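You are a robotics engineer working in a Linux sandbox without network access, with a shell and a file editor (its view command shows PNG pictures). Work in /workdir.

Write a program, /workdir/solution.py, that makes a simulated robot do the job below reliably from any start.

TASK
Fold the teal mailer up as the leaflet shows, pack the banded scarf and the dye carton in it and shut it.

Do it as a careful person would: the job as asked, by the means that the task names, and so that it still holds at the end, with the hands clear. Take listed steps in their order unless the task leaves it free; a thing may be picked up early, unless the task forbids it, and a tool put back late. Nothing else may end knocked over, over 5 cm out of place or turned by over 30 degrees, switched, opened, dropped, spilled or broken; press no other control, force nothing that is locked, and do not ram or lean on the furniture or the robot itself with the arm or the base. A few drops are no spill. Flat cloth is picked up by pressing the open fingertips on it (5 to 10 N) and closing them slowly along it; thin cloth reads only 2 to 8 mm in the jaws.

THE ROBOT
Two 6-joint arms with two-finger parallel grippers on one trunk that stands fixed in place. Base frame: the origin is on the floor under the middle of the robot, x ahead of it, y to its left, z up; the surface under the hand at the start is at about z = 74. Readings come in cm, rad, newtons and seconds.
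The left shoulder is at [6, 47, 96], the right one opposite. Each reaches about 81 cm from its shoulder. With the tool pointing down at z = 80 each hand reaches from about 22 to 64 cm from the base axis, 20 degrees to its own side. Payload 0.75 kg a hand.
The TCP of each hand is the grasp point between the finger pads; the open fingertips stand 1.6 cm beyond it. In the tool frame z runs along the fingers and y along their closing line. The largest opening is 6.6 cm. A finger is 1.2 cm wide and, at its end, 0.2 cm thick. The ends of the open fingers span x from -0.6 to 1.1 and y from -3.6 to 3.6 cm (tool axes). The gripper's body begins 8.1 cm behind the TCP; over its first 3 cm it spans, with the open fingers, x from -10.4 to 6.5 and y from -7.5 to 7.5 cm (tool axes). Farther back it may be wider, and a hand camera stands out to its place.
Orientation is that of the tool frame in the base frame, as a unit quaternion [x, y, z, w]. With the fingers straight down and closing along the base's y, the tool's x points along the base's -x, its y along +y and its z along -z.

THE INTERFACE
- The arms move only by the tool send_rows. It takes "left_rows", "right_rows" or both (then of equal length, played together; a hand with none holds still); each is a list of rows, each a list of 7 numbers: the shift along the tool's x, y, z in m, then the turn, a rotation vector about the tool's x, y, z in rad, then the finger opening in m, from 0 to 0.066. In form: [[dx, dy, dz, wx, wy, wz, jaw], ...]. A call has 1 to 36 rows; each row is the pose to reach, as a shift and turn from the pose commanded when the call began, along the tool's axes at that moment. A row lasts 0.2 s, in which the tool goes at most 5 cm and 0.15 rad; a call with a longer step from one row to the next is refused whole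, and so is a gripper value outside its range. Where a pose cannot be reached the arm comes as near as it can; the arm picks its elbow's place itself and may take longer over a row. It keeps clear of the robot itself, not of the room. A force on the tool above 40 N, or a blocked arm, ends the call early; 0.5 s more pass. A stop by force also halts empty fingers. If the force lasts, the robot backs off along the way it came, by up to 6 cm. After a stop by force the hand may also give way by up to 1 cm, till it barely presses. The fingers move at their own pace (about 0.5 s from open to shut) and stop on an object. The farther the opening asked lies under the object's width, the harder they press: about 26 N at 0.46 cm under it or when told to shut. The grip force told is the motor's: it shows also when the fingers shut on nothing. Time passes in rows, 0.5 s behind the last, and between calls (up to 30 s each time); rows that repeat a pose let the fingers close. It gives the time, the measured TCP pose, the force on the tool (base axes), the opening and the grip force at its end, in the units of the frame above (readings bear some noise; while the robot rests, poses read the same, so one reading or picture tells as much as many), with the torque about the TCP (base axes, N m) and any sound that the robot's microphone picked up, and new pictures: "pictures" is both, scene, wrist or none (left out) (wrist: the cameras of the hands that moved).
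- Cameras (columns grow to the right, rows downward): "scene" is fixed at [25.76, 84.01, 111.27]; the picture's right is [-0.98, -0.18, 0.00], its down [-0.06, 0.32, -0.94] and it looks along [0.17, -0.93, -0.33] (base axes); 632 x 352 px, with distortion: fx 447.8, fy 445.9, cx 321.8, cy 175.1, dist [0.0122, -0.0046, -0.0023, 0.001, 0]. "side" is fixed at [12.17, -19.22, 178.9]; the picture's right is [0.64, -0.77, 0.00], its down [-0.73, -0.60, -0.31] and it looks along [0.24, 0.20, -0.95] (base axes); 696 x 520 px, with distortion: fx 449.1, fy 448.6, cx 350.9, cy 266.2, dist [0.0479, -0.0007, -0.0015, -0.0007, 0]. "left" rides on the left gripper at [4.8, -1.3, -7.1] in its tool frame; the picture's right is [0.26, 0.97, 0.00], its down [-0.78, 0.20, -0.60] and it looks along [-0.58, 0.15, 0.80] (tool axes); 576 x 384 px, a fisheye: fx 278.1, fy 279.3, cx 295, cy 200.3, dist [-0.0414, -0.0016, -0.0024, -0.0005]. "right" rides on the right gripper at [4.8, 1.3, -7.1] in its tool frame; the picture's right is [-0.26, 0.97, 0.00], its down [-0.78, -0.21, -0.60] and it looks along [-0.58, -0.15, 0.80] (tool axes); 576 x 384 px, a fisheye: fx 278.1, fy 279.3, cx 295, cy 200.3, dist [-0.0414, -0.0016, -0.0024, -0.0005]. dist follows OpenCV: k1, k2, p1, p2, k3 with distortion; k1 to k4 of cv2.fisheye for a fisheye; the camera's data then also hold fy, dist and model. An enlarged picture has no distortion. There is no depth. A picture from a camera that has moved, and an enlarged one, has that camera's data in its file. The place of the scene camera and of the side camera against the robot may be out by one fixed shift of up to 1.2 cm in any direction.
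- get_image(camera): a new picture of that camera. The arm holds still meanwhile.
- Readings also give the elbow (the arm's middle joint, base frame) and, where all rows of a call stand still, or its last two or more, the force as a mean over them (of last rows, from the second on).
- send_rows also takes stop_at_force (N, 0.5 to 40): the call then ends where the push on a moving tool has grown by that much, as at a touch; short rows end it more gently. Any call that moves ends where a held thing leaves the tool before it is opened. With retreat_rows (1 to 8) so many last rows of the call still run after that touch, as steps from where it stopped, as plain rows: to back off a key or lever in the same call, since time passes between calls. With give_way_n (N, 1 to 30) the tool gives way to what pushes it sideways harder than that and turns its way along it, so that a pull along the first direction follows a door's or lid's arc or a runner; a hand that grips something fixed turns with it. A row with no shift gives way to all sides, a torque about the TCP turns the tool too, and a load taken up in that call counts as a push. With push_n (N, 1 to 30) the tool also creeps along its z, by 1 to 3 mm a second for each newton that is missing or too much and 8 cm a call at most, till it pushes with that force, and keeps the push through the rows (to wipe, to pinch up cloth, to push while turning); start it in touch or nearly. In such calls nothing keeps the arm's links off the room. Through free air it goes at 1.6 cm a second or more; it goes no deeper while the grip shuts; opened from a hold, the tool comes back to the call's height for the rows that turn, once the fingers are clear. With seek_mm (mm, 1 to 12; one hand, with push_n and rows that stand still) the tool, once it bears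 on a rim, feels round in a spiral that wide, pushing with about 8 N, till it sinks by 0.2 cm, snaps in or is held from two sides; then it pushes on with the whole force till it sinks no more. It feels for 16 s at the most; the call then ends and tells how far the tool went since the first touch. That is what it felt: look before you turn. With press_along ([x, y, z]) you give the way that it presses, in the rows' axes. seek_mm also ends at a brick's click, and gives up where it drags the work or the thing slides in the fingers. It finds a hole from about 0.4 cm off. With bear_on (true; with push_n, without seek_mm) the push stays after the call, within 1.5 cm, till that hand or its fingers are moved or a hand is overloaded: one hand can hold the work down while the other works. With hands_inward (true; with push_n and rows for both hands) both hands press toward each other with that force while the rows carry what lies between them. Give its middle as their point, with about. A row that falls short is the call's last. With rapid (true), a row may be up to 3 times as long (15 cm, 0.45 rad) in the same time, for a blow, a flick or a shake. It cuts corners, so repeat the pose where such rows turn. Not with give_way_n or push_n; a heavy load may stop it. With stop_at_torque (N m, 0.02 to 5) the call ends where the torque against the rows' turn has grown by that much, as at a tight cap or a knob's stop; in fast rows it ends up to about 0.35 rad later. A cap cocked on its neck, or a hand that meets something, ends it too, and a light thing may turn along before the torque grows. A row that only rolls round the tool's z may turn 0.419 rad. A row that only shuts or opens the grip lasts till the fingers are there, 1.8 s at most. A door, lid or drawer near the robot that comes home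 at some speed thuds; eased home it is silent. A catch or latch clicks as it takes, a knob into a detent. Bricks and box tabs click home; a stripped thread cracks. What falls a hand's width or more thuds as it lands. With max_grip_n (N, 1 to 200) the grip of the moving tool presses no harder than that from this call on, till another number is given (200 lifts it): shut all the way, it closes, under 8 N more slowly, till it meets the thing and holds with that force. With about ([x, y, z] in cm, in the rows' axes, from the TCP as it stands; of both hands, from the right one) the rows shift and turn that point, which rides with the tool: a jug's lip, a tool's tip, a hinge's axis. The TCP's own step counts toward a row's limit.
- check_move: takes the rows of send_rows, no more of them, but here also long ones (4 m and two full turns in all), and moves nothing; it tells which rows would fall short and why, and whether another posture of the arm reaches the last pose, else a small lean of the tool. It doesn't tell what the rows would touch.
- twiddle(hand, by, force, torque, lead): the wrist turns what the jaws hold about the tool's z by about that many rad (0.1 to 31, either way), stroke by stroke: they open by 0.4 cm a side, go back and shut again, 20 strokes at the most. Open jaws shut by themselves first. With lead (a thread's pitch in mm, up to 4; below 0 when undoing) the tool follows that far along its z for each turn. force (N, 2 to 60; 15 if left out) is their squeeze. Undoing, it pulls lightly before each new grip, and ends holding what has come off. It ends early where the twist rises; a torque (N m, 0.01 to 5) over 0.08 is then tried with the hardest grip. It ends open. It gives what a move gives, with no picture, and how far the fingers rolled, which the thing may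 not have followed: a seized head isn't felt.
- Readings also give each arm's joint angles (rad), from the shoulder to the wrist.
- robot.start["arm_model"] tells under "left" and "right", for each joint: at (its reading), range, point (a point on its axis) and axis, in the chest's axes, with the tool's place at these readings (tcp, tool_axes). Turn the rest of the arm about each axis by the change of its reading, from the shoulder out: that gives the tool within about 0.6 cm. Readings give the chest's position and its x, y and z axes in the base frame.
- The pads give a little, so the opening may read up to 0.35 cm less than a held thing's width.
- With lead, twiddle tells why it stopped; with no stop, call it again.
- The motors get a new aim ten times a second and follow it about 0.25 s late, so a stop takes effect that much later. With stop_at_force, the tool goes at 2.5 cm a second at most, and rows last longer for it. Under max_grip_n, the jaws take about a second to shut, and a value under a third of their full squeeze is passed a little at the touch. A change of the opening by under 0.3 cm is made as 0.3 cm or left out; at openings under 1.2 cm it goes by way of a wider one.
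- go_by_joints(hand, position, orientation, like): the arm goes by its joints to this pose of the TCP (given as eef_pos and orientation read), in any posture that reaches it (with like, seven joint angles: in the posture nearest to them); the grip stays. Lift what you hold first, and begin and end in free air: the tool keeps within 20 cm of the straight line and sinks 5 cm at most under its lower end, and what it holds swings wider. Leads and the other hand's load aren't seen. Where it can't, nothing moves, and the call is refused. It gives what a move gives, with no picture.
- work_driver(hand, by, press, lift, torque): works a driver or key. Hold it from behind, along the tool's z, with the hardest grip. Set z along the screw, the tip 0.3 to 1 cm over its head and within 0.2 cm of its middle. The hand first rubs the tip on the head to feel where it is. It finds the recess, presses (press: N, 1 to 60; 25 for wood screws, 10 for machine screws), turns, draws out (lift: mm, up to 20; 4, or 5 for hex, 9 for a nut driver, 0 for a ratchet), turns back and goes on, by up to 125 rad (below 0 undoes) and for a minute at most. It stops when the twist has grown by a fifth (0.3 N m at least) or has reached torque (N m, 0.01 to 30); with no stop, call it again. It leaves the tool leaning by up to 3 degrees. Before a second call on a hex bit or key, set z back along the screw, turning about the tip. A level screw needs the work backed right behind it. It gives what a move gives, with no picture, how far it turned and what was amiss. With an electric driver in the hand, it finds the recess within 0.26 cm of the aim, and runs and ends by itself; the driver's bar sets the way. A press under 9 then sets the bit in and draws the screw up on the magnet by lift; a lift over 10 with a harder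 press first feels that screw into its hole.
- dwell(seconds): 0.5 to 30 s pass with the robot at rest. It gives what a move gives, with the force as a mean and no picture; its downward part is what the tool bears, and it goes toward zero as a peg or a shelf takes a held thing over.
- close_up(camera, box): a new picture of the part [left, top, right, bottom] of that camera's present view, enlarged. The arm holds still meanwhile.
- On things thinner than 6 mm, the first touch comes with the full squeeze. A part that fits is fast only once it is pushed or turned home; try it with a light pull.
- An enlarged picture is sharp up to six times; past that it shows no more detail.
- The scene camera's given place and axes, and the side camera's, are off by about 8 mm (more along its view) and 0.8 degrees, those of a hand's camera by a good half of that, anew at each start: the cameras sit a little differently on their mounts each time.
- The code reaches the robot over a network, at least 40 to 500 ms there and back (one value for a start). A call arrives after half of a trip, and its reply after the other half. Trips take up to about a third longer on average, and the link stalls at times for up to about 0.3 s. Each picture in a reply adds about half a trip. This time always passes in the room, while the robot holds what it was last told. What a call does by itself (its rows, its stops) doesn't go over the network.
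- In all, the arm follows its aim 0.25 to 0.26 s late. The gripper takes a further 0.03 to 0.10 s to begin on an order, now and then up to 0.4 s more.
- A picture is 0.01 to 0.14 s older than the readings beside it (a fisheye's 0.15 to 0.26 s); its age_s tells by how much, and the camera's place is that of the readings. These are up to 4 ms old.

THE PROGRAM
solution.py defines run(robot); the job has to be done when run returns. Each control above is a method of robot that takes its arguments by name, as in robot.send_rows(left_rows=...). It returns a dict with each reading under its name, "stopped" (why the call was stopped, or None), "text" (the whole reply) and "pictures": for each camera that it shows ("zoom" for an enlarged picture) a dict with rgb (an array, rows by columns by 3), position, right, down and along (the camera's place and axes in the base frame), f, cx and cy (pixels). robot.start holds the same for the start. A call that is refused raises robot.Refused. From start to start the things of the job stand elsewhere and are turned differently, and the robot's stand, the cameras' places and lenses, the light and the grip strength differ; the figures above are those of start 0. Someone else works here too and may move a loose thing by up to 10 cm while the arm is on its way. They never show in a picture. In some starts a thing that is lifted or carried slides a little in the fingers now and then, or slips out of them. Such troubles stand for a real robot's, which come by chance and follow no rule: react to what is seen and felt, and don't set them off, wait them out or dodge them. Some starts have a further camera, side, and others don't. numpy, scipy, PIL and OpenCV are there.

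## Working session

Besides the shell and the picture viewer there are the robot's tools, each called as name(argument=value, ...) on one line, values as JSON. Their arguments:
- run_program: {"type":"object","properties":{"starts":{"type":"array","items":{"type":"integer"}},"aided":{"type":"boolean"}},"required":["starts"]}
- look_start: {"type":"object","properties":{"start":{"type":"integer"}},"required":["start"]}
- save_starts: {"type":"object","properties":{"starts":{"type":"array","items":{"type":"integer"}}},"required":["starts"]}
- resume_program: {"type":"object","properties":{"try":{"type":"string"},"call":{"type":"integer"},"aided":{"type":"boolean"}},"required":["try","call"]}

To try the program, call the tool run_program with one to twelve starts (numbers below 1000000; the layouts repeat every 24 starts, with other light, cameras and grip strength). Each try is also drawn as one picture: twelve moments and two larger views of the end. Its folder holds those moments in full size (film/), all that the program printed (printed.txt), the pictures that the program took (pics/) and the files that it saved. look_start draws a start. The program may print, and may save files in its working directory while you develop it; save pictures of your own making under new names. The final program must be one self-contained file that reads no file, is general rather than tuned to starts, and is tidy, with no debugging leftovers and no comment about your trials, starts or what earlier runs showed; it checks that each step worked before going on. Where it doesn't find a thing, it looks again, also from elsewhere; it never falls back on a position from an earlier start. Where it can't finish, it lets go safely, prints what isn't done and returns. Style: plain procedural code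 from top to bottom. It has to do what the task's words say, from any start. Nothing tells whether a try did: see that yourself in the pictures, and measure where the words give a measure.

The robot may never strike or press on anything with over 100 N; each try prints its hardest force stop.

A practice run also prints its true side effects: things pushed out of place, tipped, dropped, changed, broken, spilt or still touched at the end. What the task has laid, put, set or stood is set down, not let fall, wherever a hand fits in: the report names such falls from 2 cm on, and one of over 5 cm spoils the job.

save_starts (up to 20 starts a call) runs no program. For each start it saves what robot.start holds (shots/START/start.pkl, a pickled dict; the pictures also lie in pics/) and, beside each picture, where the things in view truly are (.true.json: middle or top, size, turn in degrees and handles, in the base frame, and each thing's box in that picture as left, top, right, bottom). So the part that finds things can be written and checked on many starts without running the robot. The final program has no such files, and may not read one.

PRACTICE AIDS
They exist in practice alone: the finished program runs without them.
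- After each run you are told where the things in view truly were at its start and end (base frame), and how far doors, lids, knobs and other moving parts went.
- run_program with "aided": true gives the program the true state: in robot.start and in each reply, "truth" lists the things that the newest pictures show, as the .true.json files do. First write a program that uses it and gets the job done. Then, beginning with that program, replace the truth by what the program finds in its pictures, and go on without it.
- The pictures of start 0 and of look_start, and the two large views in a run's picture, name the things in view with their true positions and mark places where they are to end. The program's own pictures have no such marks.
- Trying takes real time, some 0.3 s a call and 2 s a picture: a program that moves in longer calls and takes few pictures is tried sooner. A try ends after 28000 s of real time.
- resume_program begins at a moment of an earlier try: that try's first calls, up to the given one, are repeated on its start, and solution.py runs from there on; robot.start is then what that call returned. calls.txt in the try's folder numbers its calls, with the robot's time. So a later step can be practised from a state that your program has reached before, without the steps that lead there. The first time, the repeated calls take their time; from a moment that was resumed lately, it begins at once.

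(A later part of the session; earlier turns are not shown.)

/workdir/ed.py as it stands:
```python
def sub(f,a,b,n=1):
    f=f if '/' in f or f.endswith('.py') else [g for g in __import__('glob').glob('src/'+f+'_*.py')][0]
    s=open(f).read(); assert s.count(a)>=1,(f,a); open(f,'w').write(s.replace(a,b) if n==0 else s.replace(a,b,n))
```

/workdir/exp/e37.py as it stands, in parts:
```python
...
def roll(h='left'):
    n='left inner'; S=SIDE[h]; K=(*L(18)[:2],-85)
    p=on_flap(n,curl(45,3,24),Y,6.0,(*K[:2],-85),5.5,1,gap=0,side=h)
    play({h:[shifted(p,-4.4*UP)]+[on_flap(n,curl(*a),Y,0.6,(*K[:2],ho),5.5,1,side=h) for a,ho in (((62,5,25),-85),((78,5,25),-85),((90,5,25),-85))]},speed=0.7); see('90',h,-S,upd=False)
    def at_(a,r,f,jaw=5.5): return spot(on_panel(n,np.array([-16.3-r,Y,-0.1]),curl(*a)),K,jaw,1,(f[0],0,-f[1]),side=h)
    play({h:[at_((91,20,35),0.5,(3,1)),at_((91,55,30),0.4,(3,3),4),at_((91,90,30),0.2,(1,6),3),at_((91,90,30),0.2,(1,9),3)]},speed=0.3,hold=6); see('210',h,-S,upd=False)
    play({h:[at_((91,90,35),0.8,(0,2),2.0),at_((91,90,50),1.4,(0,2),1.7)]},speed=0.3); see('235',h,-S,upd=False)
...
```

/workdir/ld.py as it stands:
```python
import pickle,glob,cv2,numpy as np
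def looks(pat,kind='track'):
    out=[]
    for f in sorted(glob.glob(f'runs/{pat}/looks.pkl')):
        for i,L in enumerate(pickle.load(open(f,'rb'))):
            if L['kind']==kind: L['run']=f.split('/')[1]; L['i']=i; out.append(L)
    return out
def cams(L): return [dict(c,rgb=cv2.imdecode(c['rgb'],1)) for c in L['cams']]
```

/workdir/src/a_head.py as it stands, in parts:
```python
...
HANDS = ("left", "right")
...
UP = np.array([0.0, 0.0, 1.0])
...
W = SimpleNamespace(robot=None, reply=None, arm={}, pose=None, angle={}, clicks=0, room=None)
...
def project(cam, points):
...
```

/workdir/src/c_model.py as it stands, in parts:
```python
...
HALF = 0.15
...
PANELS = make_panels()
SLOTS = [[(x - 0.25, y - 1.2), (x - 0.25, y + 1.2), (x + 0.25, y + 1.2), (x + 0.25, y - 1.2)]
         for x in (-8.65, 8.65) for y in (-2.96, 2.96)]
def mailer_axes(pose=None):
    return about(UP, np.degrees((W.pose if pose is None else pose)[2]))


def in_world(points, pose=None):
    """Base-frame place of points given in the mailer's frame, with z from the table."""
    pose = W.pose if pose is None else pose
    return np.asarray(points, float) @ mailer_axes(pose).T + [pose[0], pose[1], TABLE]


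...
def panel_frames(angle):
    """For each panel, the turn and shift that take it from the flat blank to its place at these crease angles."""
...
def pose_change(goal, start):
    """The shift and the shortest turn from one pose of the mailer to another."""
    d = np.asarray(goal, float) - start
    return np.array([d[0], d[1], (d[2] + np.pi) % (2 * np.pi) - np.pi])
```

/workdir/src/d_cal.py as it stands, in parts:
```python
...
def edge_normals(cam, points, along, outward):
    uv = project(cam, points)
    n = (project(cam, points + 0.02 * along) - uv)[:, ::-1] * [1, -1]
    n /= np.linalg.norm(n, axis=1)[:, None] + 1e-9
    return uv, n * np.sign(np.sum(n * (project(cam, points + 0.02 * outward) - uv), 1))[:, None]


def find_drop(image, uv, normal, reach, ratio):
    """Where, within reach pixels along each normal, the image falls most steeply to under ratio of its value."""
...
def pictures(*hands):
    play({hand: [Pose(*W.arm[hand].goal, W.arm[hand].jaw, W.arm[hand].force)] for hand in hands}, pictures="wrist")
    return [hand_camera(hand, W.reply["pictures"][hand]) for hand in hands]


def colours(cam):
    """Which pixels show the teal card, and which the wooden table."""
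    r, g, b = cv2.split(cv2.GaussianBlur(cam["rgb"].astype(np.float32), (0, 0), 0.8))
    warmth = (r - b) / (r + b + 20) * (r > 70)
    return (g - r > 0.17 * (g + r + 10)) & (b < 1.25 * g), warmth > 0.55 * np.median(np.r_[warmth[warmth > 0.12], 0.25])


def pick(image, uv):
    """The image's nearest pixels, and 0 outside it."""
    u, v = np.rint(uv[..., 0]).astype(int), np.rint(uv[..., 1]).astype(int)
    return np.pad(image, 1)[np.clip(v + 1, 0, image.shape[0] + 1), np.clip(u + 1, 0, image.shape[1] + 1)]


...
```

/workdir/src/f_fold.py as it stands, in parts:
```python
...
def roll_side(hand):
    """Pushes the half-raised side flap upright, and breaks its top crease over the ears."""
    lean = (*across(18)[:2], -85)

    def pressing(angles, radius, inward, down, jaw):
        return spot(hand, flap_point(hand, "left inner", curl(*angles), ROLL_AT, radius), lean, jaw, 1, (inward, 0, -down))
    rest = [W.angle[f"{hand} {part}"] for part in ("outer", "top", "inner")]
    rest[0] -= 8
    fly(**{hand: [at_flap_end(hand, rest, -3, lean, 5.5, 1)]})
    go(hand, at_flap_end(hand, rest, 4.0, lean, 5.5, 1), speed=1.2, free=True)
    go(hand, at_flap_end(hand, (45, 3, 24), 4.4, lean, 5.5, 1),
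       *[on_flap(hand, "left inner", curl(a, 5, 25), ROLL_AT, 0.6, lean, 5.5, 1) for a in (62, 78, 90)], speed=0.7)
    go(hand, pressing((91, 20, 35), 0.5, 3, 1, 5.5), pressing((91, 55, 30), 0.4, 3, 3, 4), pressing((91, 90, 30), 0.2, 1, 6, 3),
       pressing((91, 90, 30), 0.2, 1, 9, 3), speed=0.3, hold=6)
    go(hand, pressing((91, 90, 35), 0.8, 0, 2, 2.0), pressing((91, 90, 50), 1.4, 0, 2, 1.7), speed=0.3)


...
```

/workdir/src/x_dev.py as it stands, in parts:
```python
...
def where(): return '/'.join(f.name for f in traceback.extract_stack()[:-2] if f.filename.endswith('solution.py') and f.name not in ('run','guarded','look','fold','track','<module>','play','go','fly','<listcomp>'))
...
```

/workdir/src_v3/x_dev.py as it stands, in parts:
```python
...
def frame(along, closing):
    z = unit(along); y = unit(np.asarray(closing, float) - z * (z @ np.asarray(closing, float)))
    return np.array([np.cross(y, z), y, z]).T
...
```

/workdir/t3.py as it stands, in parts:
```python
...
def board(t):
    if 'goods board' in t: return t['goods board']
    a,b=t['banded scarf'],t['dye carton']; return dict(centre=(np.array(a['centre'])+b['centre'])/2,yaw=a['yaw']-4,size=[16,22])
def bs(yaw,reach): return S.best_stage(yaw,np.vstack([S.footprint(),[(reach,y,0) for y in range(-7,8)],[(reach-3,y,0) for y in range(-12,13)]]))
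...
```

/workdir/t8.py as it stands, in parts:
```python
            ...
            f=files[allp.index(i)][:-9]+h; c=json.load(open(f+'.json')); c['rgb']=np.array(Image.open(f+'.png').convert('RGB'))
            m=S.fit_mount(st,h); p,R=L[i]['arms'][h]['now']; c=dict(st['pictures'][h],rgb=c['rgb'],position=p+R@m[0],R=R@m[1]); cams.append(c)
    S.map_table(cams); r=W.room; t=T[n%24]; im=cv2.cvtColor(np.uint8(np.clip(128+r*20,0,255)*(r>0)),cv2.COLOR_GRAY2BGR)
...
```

View /workdir/pics/t.png

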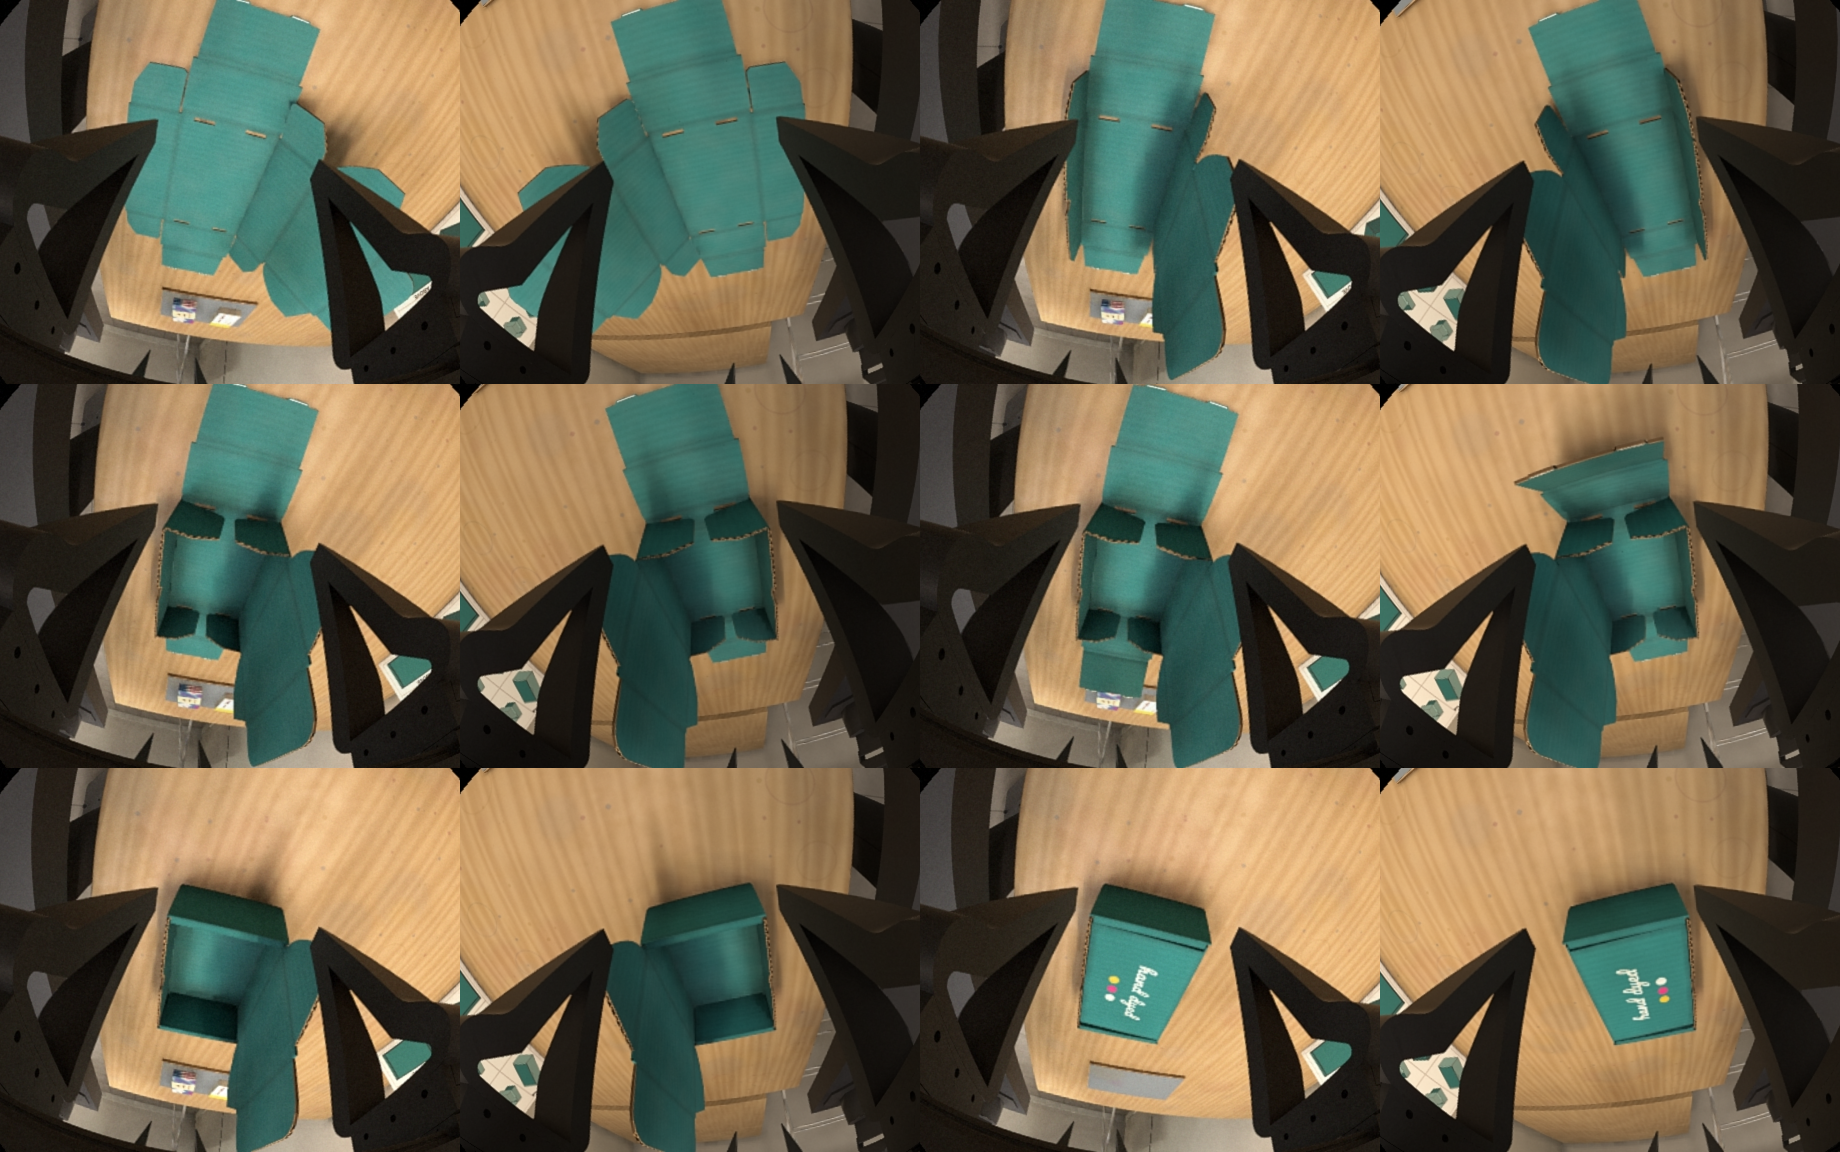

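```bash
cd /workdir; cp -r src src_v4; cat > src/e_track.py <<'EOF'
# ---------------------------------------------------------------- following the mailer while it is folded

NAMES = list(PANELS)
FLAP_SHAPES = ((0, 0, 0), (0, 8, 20), (18, 4, 20), (35, 4, 21), (50, 8, 25), (45, 30, 35), (52, 55, 58), (52, 72, 10), (90, 90, 90))


def make_edges():
    """A map of the flat blank's panels, 0.1 cm a pixel; points on their outlines, with normal, panel and whether cut."""
    labels, found = np.full((640, 640), -1, np.int32), []
    shapes = [(i, PANELS[name][3]) for i, name in enumerate(NAMES)] + [(-1, slot) for slot in SLOTS]
    for i, outline in shapes:
        cv2.fillPoly(labels, [np.int32((np.array(outline) * 10 + 320) * 16)], i, shift=4)
    for i, outline in shapes:
        for a, b in zip(np.array(outline), np.roll(outline, -1, 0)):
            length = np.linalg.norm(b - a)
            normal = np.array([b[1] - a[1], a[0] - b[0]]) / length
            for q in np.linspace(a, b, 2 * int(length / 0.45) + 1)[1::2]:
                if not (abs(q[0]) > 22.2 and 1.6 < abs(q[1]) < 4.3):
                    beside = labels[tuple(np.rint((q + 0.12 * normal) * 10 + 320).astype(int)[::-1])]
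                    found.append(([*q, HALF], [*normal, 0], max(i, 0), beside in (-1, max(i, 0))))
    return labels, *map(np.array, zip(*found))


LABELS, EDGE_POINT, EDGE_NORMAL, EDGE_PANEL, EDGE_CUT = make_edges()


def hangs_on(name, crease):
    return name == crease or name != "base" and hangs_on(PANELS[name][0], crease)


MOVES = np.array([[hangs_on(name, crease) for crease in NAMES] for name in NAMES])
RIMS = [np.vstack([np.linspace([*a, z], [*b, z], 1 + int(np.hypot(*np.subtract(a, b)) / 2.5), endpoint=False)
                   for a, b in zip(p[3], p[3][1:] + p[3][:1])]) for p in PANELS.values() for z in (HALF,)]


def prepared(cam):
    """The camera with what the fit needs: how teal each pixel is, and whether it is card (1), hand (0) or neither (-1)."""
    rgb = cv2.GaussianBlur(cam["rgb"].astype(np.float32), (0, 0), 0.7)
    card = colours(cam)[0]
    dark = cv2.morphologyEx(np.uint8((rgb.max(2) < 70) & ~card), cv2.MORPH_OPEN, np.ones((5, 5)))
    known = cv2.erode(1 - dark, np.ones((7, 7)), borderValue=0)
    return dict(cam, teal=np.clip(rgb[..., 1] - rgb[..., 0], 0, None), known=known, sign=known * (2.0 * card - 1))


def world_frames(state):
    """Turns and shifts of all panels in the base frame. A state is the pose, then the crease angles in degrees."""
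    rots, shifts = map(np.array, zip(*panel_frames(dict(zip(NAMES, state[3:]))).values()))
    return mailer_axes(state) @ rots, in_world(shifts, state)


def first_hit(rots, shifts, eye, points, skip=None):
    """How far behind each point its line of sight meets a panel; below 0 the point is hidden."""
    start, way = np.einsum("pi,pij->pj", eye - shifts, rots)[:, None], (points - eye) @ rots
    t = (HALF - start[..., 2]) / (way[..., 2] + 1e-9)
    u, v = (np.clip((start[..., k] + t * way[..., k]) * 10 + 320.5, 0, 639).astype(int) for k in (0, 1))
    panel = np.arange(len(NAMES))[:, None]
    return (np.where((LABELS[v, u] == panel) & (panel != skip) & (t > 0), t, np.inf).min(0) - 1) * np.linalg.norm(points - eye, axis=1)


def match_edges(cam, rots, shifts, reach):
    """For each edge point at which the teal must end: place, panel, miss in pixels (nan: not found), and its gradient."""
    eye, rot = cam["position"], rots[EDGE_PANEL]
    middle, normal, face = np.einsum("nij,nj->ni", rot, EDGE_POINT) + shifts[EDGE_PANEL], np.einsum("nij,nj->ni", rot, EDGE_NORMAL), rot[..., 2]
    view, along = (eye - middle) / np.linalg.norm(eye - middle, axis=1)[:, None], np.cross(face, normal)
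    side = np.sign(np.sum(face * view, 1))[:, None]
    out = np.cross(along, view) * side
    out /= np.linalg.norm(out, axis=1)[:, None]
    behind = first_hit(rots, shifts, eye, middle + 0.35 * out)
    use = (first_hit(rots, shifts, eye, middle - 0.3 * normal, EDGE_PANEL) > -0.1) & (
        np.isinf(behind) | EDGE_CUT & (behind > 0.3) & (np.sum(normal * view, 1) > 0.3))
    points = (middle + HALF * np.where(EDGE_CUT[:, None], side * face, out))[use]
    uv, n = edge_normals(cam, points, along[use], out[use])
    seen, strength = find_drop(cam["teal"], uv, n, reach, 0.5)
    miss = np.where((strength > 6) & (pick(cam["known"], seen) > 0), np.sum((seen - uv) * n, 1), np.nan)
    gradient = np.stack([np.sum((project(cam, points + d) - uv) * n, 1) for d in np.eye(3) / 100], 1) * 100
    keep = pick(cam["known"], uv) > 0
    return points[keep], EDGE_PANEL[use][keep], miss[keep], gradient[keep]


def refine(cams, state, slack, reaches):
    """Moves the state so that the model's edges fall on those seen. Slack tells how freely each of its numbers moves."""
    prior = state
    for reach in reaches:
        rots, shifts = world_frames(state)
        points, panel, miss, gradient = map(np.concatenate, zip(*[match_edges(cam, rots, shifts, reach) for cam in cams]))
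        axes = np.array([UP] + [rot @ [*PANELS[name][2], 0] * np.pi / 180 for name, rot in zip(NAMES[1:], rots[1:])])
        pivots = np.array([rot @ [*(PANELS[name][1] or (0, 0)), HALF] for name, rot in zip(NAMES, rots)]) + shifts
        turns = (np.cross(points, gradient) @ axes.T - gradient @ np.cross(axes, pivots).T) * MOVES[panel]
        jac = np.column_stack([gradient[:, :2], turns[:, 0], 0 * miss, turns[:, 1:]])
        jac, miss, step = np.nan_to_num(jac[np.isfinite(miss)]), miss[np.isfinite(miss)], np.zeros(len(state))
        for _ in range(3):
            weighted = jac.T / (1 + ((miss - jac @ step) / (0.3 * reach)) ** 2) / (3 * reach)
            step = np.linalg.solve(weighted @ jac + np.diag(slack ** -2.0), weighted @ miss + (prior - state) / slack ** 2)
        state = state + step
    return state


def agreement(cams, state, edges=True):
    """How well the mailer in this state explains the pictures, by the area it covers and by its edges."""
    rots, shifts = world_frames(state)
    total, points = 0, np.vstack([rim @ rot.T + shift for rim, rot, shift in zip(RIMS, rots, shifts)])
    for cam in cams:
        mask = np.zeros(cam["sign"].shape, np.uint8)
        for rim in np.split(np.int32(project(cam, points) * 4), np.cumsum([len(rim) for rim in RIMS])[:-1]):
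            cv2.fillPoly(mask, [rim], 1, shift=2)
        total += cam["sign"][mask > 0].sum() / 25
        if edges:
            total += np.sum(np.nan_to_num(1.5 / (1 + (match_edges(cam, rots, shifts, 4)[2] / 2.5) ** 4)) - 0.5)
    return total


def with_angles(state, names, angles):
    state = state.copy()
    state[[3 + NAMES.index(name) for name in names]] = angles
    return state


def search_creases(cams, state, changed):
    """Tries other angles for the creases, one after the other, and takes those that agree clearly better."""
    groups = [[name] for name in NAMES[1:] if not name.endswith(("outer", "top", "inner"))]
    for names in groups + [[f"{hand} {part}" for part in ("outer", "top", "inner")] for hand in HANDS]:
        if not set(names) & set(changed):
            continue
        shapes = FLAP_SHAPES if len(names) > 1 else np.arange(-12, 121, 6)[:, None]
        tries = sorted((with_angles(state, names, shape) for shape in shapes), key=lambda s: -agreement(cams, s))[:3]
        tries = [refine(cams, s, with_angles(np.full(len(s), 1e-4), names, 15), (8, 4)) for s in tries]
        best = max(tries, key=lambda s: agreement(cams, s))
        if agreement(cams, best) > agreement(cams, state) + 3:
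            state = best
    return state


def track(cams, changed=()):
    """Brings the mailer's pose and crease angles up to date from pictures."""
    cams, state = [prepared(cam) for cam in cams], np.r_[W.pose, [W.angle[name] for name in NAMES]]
    rigid = np.r_[3, 3, 0.2, np.full(len(NAMES), 1e-4)]
    slack = np.r_[3, 3, 0.2, np.where(np.isin(state[3:], (0, 90)), 1.0, 5.0)]
    state = refine(cams, state, rigid, (24, 16, 10, 6))
    state = search_creases(cams, state, changed)
    state = refine(cams, state, with_angles(slack, changed, 10), (10, 6, 4, 3))
    W.pose, W.angle = state[:3], dict(zip(NAMES, state[3:]))


GOODS = {"banded scarf": (11.4, 5.4, 1.9), "dye carton": (9.0, 5.2, 1.8)}
GRIP_DEPTH = 1.2
EOF
cat > tk.py <<'EOF'
"""python3 tk.py pattern [chain] : tracker errors on saved looks"""
import ld,chk,sys,numpy as np,time,cv2,pickle,types,glob
S=types.ModuleType('S'); exec(compile(''.join(open(f).read() for f in sorted(glob.glob('/workdir/src/[a-w]_*.py'))),'sol','exec'),S.__dict__); W=S.W
short=lambda n:''.join(w[0] for w in n.split()) if ' ' in n else n
def draw(cams,state):
    ims=[]; rots,shifts=S.world_frames(state)
    for c in cams:
        c=S.prepared(c); im=cv2.resize(c['rgb'][...,::-1],None,fx=1.5,fy=1.5); P,_,m,_=S.match_edges(c,rots,shifts,4)
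        for u,e in zip(S.project(c,P),m): cv2.circle(im,tuple(np.int32((u+0.5)*1.5*4-2)),5,(0,255,255) if abs(e)<1.5 else (255,0,255) if abs(e)<5 else (0,0,255),-1,shift=2)
        ims.append(im[:,110:750])
    return np.hstack(ims)
def state(): return np.r_[W.pose,[W.angle[n] for n in S.NAMES]]
def one(L,prev=None):
    W.pose=L['pose'].copy(); W.angle=dict(L['angle'])
    if prev: W.angle=dict(prev[1]); W.pose=prev[0] if np.allclose(L['pose'],prev[2]) else W.pose
    S.track(ld.cams(L),L['changed']); return W.pose.copy(),dict(W.angle),L['tpose']
if __name__=='__main__':
    E=[]; prev=None; run=None; t0=time.time()
    for L in ld.looks(sys.argv[1]):
        if 'tpose' not in L: continue
        if L['run']!=run: prev=None; run=L['run']
        try: prev=one(L,prev if len(sys.argv)>2 else None)
        except S.Stuck as e: print(L['run'][1:],L['i'],'STUCK',e); prev=None; continue
        d=S.pose_change(W.pose,L['tpose']); d=np.r_[d[:2]@S.mailer_axes()[:2,:2],np.degrees(d[2])]; E.append((len(L['cams']),*d))
        bad={short(k):f'{W.angle[k]:.0f}/{v:.0f}' for k,v in L['tangle'].items() if abs(W.angle[k]-v)>(4 if k in('front','back') else 8)}
        if bad or abs(d[:2]).max()>0.35 or abs(d[2])>1.5: print(L['run'][1:],L['i'],f"{L['clock']:.0f}",L['where'][-22:],len(L['cams']),d.round(2),' '.join(k+'='+v for k,v in bad.items()),flush=True)
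    E=np.array(E)
    for n in (1,2): e=E[E[:,0]==n,1:]; print(n,len(e),'med',np.median(e,0).round(2),'p80',np.percentile(abs(e),80,0).round(2))
    print('sec/look',round((time.time()-t0)/len(E),2))
EOF
python3 tk.py 072_start20; python3 tk.py 072_start7
```

```text
72_start20 8 224 s/lift_wall/raise_wall 1 [ 0.09  0.21 -0.35] lfe=0/11
72_start20 11 289 raise_walls 2 [-0.01  0.13 -0.48] lfe=14/-1
72_start20 14 352 raise_walls 2 [-0.06  0.12  0.05] lbe=7/-8 rbe=-0/-10
72_start20 28 689 fold_sides 2 [-0.18  0.09 -0.11] rfe=98/90
72_start20 30 748 fold_sides 2 [-0.32 -0.02 -0.49] li=22/14
72_start20 32 814 fold_sides 2 [-0.08  0.09 -0.51] lfe=99/90 lbe=98/90
72_start20 44 1079 shut_box/fold_tuck 1 [0.36 0.21 0.06] 
72_start20 47 1166 shut_box 2 [ 0.4   0.09 -0.16] lid=115/91
1 19 med [ 0.02  0.18 -0.08] p80 [0.21 0.21 0.39]
2 24 med [-0.02  0.11 -0.16] p80 [0.13 0.14 0.44]
sec/look 0.14
72_start7 3 126 s/lift_wall/raise_wall 1 [-0.11  0.14  0.13] lbe=0/12
72_start7 6 192 s/lift_wall/raise_wall 1 [-0.22  0.16  0.24] lfe=0/15
72_start7 9 259 raise_walls 2 [-0.07  0.09  0.06] lfe=17/-2
72_start7 11 309 raise_walls 2 [0.   0.1  0.34] lbe=12/-6 rbe=-0/-10
72_start7 31 841 fold_sides 2 [0.09 0.1  0.48] lfe=100/90
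72_start7 32 868 pack_goods/stage 2 [0.04 0.2  0.43] lbe=98/90
72_start7 39 992 shut_box/fold_wing 1 [-0.27  0.35 -0.47] 
72_start7 46 1205 shut_box 2 [0.21 0.15 0.33] lid=115/91
1 19 med [-0.04  0.16  0.31] p80 [0.15 0.2  0.49]
2 23 med [0.   0.14 0.29] p80 [0.09 0.17 0.45]
sec/look 0.14
```

```bash
cd /workdir; python3 - <<'EOF'
from ed import sub
sub('e','''    groups = [[name] for name in NAMES[1:] if not name.endswith(("outer", "top", "inner"))]
    for names in groups + [[f"{hand} {part}" for part in ("outer", "top", "inner")] for hand in HANDS]:
        if not set(names) & set(changed):
            continue
        shapes = FLAP_SHAPES if len(names) > 1 else np.arange(-12, 121, 6)[:, None]
        tries''','''    groups = [([name], np.arange(-12, 115, 9)) for name in NAMES[1:] if not name.endswith(("outer", "top", "inner"))]
    groups += [([f"{hand} {part}" for part in ("outer", "top", "inner")], FLAP_SHAPES) for hand in HANDS]
    groups += [(["lid", "tuck"], [(lid, 90) for lid in (60, 70, 80, 90)])] * (W.angle["tuck"] > 30)
    for names, shapes in sorted(groups, key=lambda group: group[0][0] not in changed):
        tries''')
sub('e','''agreement(cams, state) + 3:''','''agreement(cams, state) + (2 if names[0] in changed else 6):''')
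sub('e','''np.where(np.isin(state[3:], (0, 90)), 1.0, 5.0)]''','''np.full(len(NAMES), 3.0)]''')
EOF
(python3 tk.py 072_start20 c; python3 tk.py 072_start7 c) > o1.txt & python3 tk.py "072_start1[56]" c > o2.txt; wait; cat o1.txt o2.txt
```

```text
Traceback (most recent call last):
  File "/workdir/tk.py", line 22, in <module>
    try: prev=one(L,prev if len(sys.argv)>2 else None)
              ~~~^^^^^^^^^^^^^^^^^^^^^^^^^^^^^^^^^^^^^
  File "/workdir/tk.py", line 16, in one
    S.track(ld.cams(L),L['changed']); return W.pose.copy(),dict(W.angle),L['tpose']
    ~~~~~~~^^^^^^^^^^^^^^^^^^^^^^^^^
  File "sol", line 716, in track
  File "sol", line 700, in search_creases
TypeError: can't multiply sequence by non-int of type 'numpy.bool'
Traceback (most recent call last):
  File "/workdir/tk.py", line 22, in <module>
    try: prev=one(L,prev if len(sys.argv)>2 else None)
              ~~~^^^^^^^^^^^^^^^^^^^^^^^^^^^^^^^^^^^^^
  File "/workdir/tk.py", line 16, in one
    S.track(ld.cams(L),L['changed']); return W.pose.copy(),dict(W.angle),L['tpose']
    ~~~~~~~^^^^^^^^^^^^^^^^^^^^^^^^^
  File "sol", line 716, in track
  File "sol", line 700, in search_creases
TypeError: can't multiply sequence by non-int of type 'numpy.bool'
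Traceback (most recent call last):
  File "/workdir/tk.py", line 22, in <module>
    try: prev=one(L,prev if len(sys.argv)>2 else None)
              ~~~^^^^^^^^^^^^^^^^^^^^^^^^^^^^^^^^^^^^^
  File "/workdir/tk.py", line 16, in one
    S.track(ld.cams(L),L['changed']); return W.pose.copy(),dict(W.angle),L['tpose']
    ~~~~~~~^^^^^^^^^^^^^^^^^^^^^^^^^
  File "sol", line 716, in track
  File "sol", line 700, in search_creases
TypeError: can't multiply sequence by non-int of type 'numpy.bool'
```

```bash
cd /workdir; python3 - <<'EOF'
from ed import sub
sub('e','''    groups += [(["lid", "tuck"], [(lid, 90) for lid in (60, 70, 80, 90)])] * (W.angle["tuck"] > 30)
''','''    if W.angle["tuck"] > 30:
        groups.append((["lid", "tuck"], [(lid, 90) for lid in (60, 70, 80, 90)]))
''')
EOF
export OMP_NUM_THREADS=1; (python3 tk.py 072_start20 c; python3 tk.py 072_start7 c) > o1.txt & python3 tk.py "072_start1[56]" c > o2.txt; wait; cat o1.txt o2.txt
```

```text
72_start20 30 748 fold_sides 2 [-0.28 -0.03 -0.52] li=23/14 lt=6/16
72_start20 31 762 fold_sides/latch_side 1 [ 0.   -0.01 -0.26] li=24/14
72_start20 32 814 fold_sides 2 [-0.06  0.09 -0.55] lfe=100/90 lbe=98/90
72_start20 35 868 pack_goods 2 [-0.02  0.27 -0.45] lfe=100/90 lbe=98/90
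72_start20 38 922 pack_goods 2 [-0.14  0.08 -0.02] lfe=100/90 lbe=98/90
72_start20 39 947 shut_box/stage 2 [-0.16  0.22 -0.03] lfe=100/90 lbe=98/90
72_start20 40 958 shut_box/fold_wing 1 [-0.25  0.11 -0.36] lfe=100/90 lbe=98/90
72_start20 41 1006 shut_box 2 [-0.21  0.14 -0.35] lfe=100/90
72_start20 43 1067 shut_box 2 [-0.13  0.14 -0.04] lfe=100/90 lbe=99/90
72_start20 44 1079 shut_box/fold_tuck 1 [ 0.33  0.19 -0.01] rfe=-3/90
72_start20 45 1114 shut_box 2 [ 0.04  0.1  -0.38] lfe=100/90 lbe=99/90
72_start20 47 1166 shut_box 2 [ 0.4   0.1  -0.16] lfe=100/90 lbe=99/90
1 19 med [ 0.01  0.16 -0.2 ] p80 [0.17 0.2  0.37]
2 24 med [-0.02  0.11 -0.21] p80 [0.15 0.14 0.47]
sec/look 1.16
72_start7 31 841 fold_sides 2 [0.09 0.07 0.49] lfe=99/90
72_start7 32 868 pack_goods/stage 2 [0.03 0.17 0.4 ] lfe=99/90
72_start7 35 924 pack_goods 2 [-0.08  0.13  0.26] lfe=99/90
72_start7 38 980 pack_goods 2 [0.06 0.15 0.09] lfe=99/90
72_start7 39 992 shut_box/fold_wing 1 [-0.24  0.34 -0.39] lfe=99/90
72_start7 40 1041 shut_box 2 [-0.04  0.16  0.15] lfe=99/90
72_start7 42 1103 shut_box 2 [0.02 0.16 0.25] lfe=99/90
72_start7 44 1152 shut_box 2 [0.08 0.13 0.09] lfe=99/90 lbe=98/90
72_start7 46 1205 shut_box 2 [0.26 0.15 0.4 ] lfe=99/90 lbe=98/90
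1 19 med [-0.02  0.15  0.22] p80 [0.11 0.2  0.51]
2 23 med [-0.    0.13  0.26] p80 [0.09 0.16 0.43]
sec/look 1.22
72_start15 27 720 fold_sides 2 [ 0.07 -0.1  -0.03] rfe=99/90
72_start15 28 747 fold_sides/stage 2 [ 0.06 -0.02  0.11] rfe=99/90
72_start15 29 762 fold_sides/lift_side 1 [ 0.2  -0.01  0.04] rfe=99/90
72_start15 30 810 fold_sides 2 [ 0.05 -0.07 -0.23] rfe=99/90
72_start15 31 825 fold_sides/latch_side 1 [ 0.21 -0.02 -0.74] rfe=99/90
72_start15 32 883 fold_sides 2 [ 0.02 -0.01 -0.18] lt=90/70 li=90/109 rfe=99/90 lfe=101/90 lbe=98/90
72_start15 33 910 pack_goods/stage 2 [-0.01 -0.02 -0.6 ] lt=90/70 li=90/108 rfe=99/90 lfe=101/90 lbe=98/90
72_start15 36 971 pack_goods 2 [ 0.01 -0.13 -0.47] lt=65/55 li=50/62 rfe=99/90
72_start15 37 998 pack_goods/stage 2 [-0.14 -0.16 -0.38] lt=65/55 li=50/62 rfe=99/90 lfe=100/89 lbe=97/89
72_start15 40 1060 pack_goods 2 [-0.11 -0.11 -0.28] lt=66/57 li=50/62 rfe=99/90 lfe=-1/93
72_start15 41 1072 shut_box/fold_wing 1 [-0.15 -0.03 -0.43] li=50/62 lt=67/57 lfe=-1/92
72_start15 42 1122 shut_box 2 [-0.13 -0.03 -0.62] lt=93/57 li=20/62 rfe=99/90 lfe=-1/93
72_start15 43 1135 shut_box/fold_wing 1 [-0.01  0.04 -0.31] rfe=99/90 rbe=82/90 lt=93/57 li=19/62
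72_start15 44 1185 shut_box 2 [-0.28 -0.12 -0.28] lt=93/57 li=20/62 lfe=53/93 lbe=96/86 rfe=99/90
72_start15 45 1198 shut_box/fold_tuck 1 [ 0.05 -0.06  0.21] rfe=99/90 rbe=82/90
72_start15 46 1236 shut_box 2 [ 0.   -0.08 -0.13] rfe=99/90 lfe=53/93
72_start15 47 1249 shut_box/shut_lid 1 [ 0.28  0.15 -0.14] rfe=99/90
72_start15 48 1285 shut_box 2 [ 0.39  4.88 -4.42] lw=-22/88 lt=62/46 li=56/73 tuck=54/66 lid=69/5 back=107/89
72_start15 49 1312 shut_box/stage 2 [-0.32  0.05 -0.59] lw=51/88 lt=77/46 li=16/73 tuck=41/66 rfe=99/90 lfe=110/101 back=48/89 lid=68/5
72_start15 50 1325 shut_box/shut_lid 1 [-0.44  0.11  0.53] rfe=-0/90 lw=51/88 lid=68/5 back=48/89 lt=77/46 li=16/73
72_start15 51 1366 shut_box 2 [-0.09  4.22  3.49] lw=-13/85 lt=77/46 li=16/72 tuck=-16/62 lid=116/6 back=105/89
72_start15 52 1394 shut_box/stage 2 [-0.32 -0.   -0.04] lw=38/85 rw=-11/89 lt=61/47 li=53/72 tuck=-18/62 lfe=59/101 lid=33/7
72_start15 53 1406 shut_box/shut_lid 1 [-0.4  -0.16 -0.34] rw=-11/89 lw=39/85 lid=32/7 lt=61/47 li=53/72
72_start15 54 1447 shut_box 2 [-0.28  4.08 -1.53] lw=60/86 rw=78/88 lt=90/46 li=90/72 tuck=-11/65 lid=91/7 lo=86/54 back=104/90
72_start15 55 1474 shut_box/stage 2 [-0.24 -0.06 -0.05] lw=60/86 rw=78/89 lt=60/46 li=53/72 tuck=-13/65 lbe=113/99 rbe=115/90 back=29/90 lid=92/7
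72_start15 56 1486 shut_box/shut_lid 1 [-0.45 -0.06 -0.25] rw=78/89 rbe=116/90 lw=60/86 lid=92/8 back=29/90 lt=60/46 tuck=-12/65
72_start15 57 1520 shut_box 2 [-0.58  5.32 -2.81] rw=105/88 lt=68/46 li=6/72 tuck=57/66 lid=112/8 lbe=113/99 rbe=116/90 rfe=48/90 back=106/89 front=-7/90
72_start16 26 688 fold_sides 2 [0.01 0.06 0.14] rfe=102/90
72_start16 27 714 fold_sides/stage 2 [ 0.12 -0.08 -0.17] rfe=102/90
72_start16 28 728 fold_sides/lift_side 1 [ 0.02 -0.1   0.2 ] rfe=102/90 rbe=-13/90
72_start16 29 777 fold_sides 2 [ 0.11  0.01 -0.26] rfe=102/90
72_start16 30 791 fold_sides/latch_side 1 [ 0.17  0.07 -0.51] rfe=102/90
72_start16 31 844 fold_sides 2 [ 0.06 -0.04 -0.34] rfe=102/90 lfe=101/90
72_start16 32 870 pack_goods/stage 2 [ 0.13 -0.14  0.66] rfe=102/90 lfe=101/90
72_start16 35 928 pack_goods 2 [ 0.07  0.04 -0.35] lfe=101/90
72_start16 38 985 pack_goods 2 [0.77 9.64 6.53] lw=69/-0 rw=96/1 lid=57/0 rbe=105/90 lfe=50/90 front=15/89 back=117/91
72_start16 39 1016 shut_box/stage 2 [0.15 6.81 1.99] rw=96/-2 lw=69/-0 rbe=105/90 lid=57/-1 rfe=58/90 back=116/90 front=5/89
72_start16 40 1044 shut_box/stage 2 [ 0.24  0.02 -0.66] lw=43/-0 rw=49/-2 back=50/90 lid=57/-1
72_start16 41 1056 shut_box/fold_wing 1 [-0.17  0.13 -0.81] lbe=22/90 lw=24/-0 back=50/90 lid=57/-1
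72_start16 42 1104 shut_box 2 [-0.15  0.02 -0.43] lw=46/-0 rbe=105/90 tuck=-9/-0 back=50/89 lid=57/-1
72_start16 43 1116 shut_box/fold_wing 1 [ 0.2   0.04 -0.51] rbe=105/90 back=50/90 lid=56/-1
72_start16 44 1166 shut_box 2 [ 0.21  0.03 -0.56] tuck=-10/-0 back=51/89 lid=56/-1
72_start16 45 1178 shut_box/fold_tuck 1 [0.26 0.14 0.01] rbe=40/90 back=51/89 lid=56/-1
72_start16 46 1214 shut_box 2 [ 0.15 -0.02 -0.49] tuck=70/56 back=52/89 lid=60/2
72_start16 47 1227 shut_box/shut_lid 1 [0.27 0.11 0.53] back=53/89 lid=60/1 tuck=70/56
72_start16 48 1269 shut_box 2 [ 0.23 -0.   -0.21] lid=112/91
1 41 med [ 0.    0.06 -0.22] p80 [0.2  0.14 0.53]
2 56 med [ 0.01  0.02 -0.21] p80 [0.19 0.14 0.56]
sec/look 1.16
```

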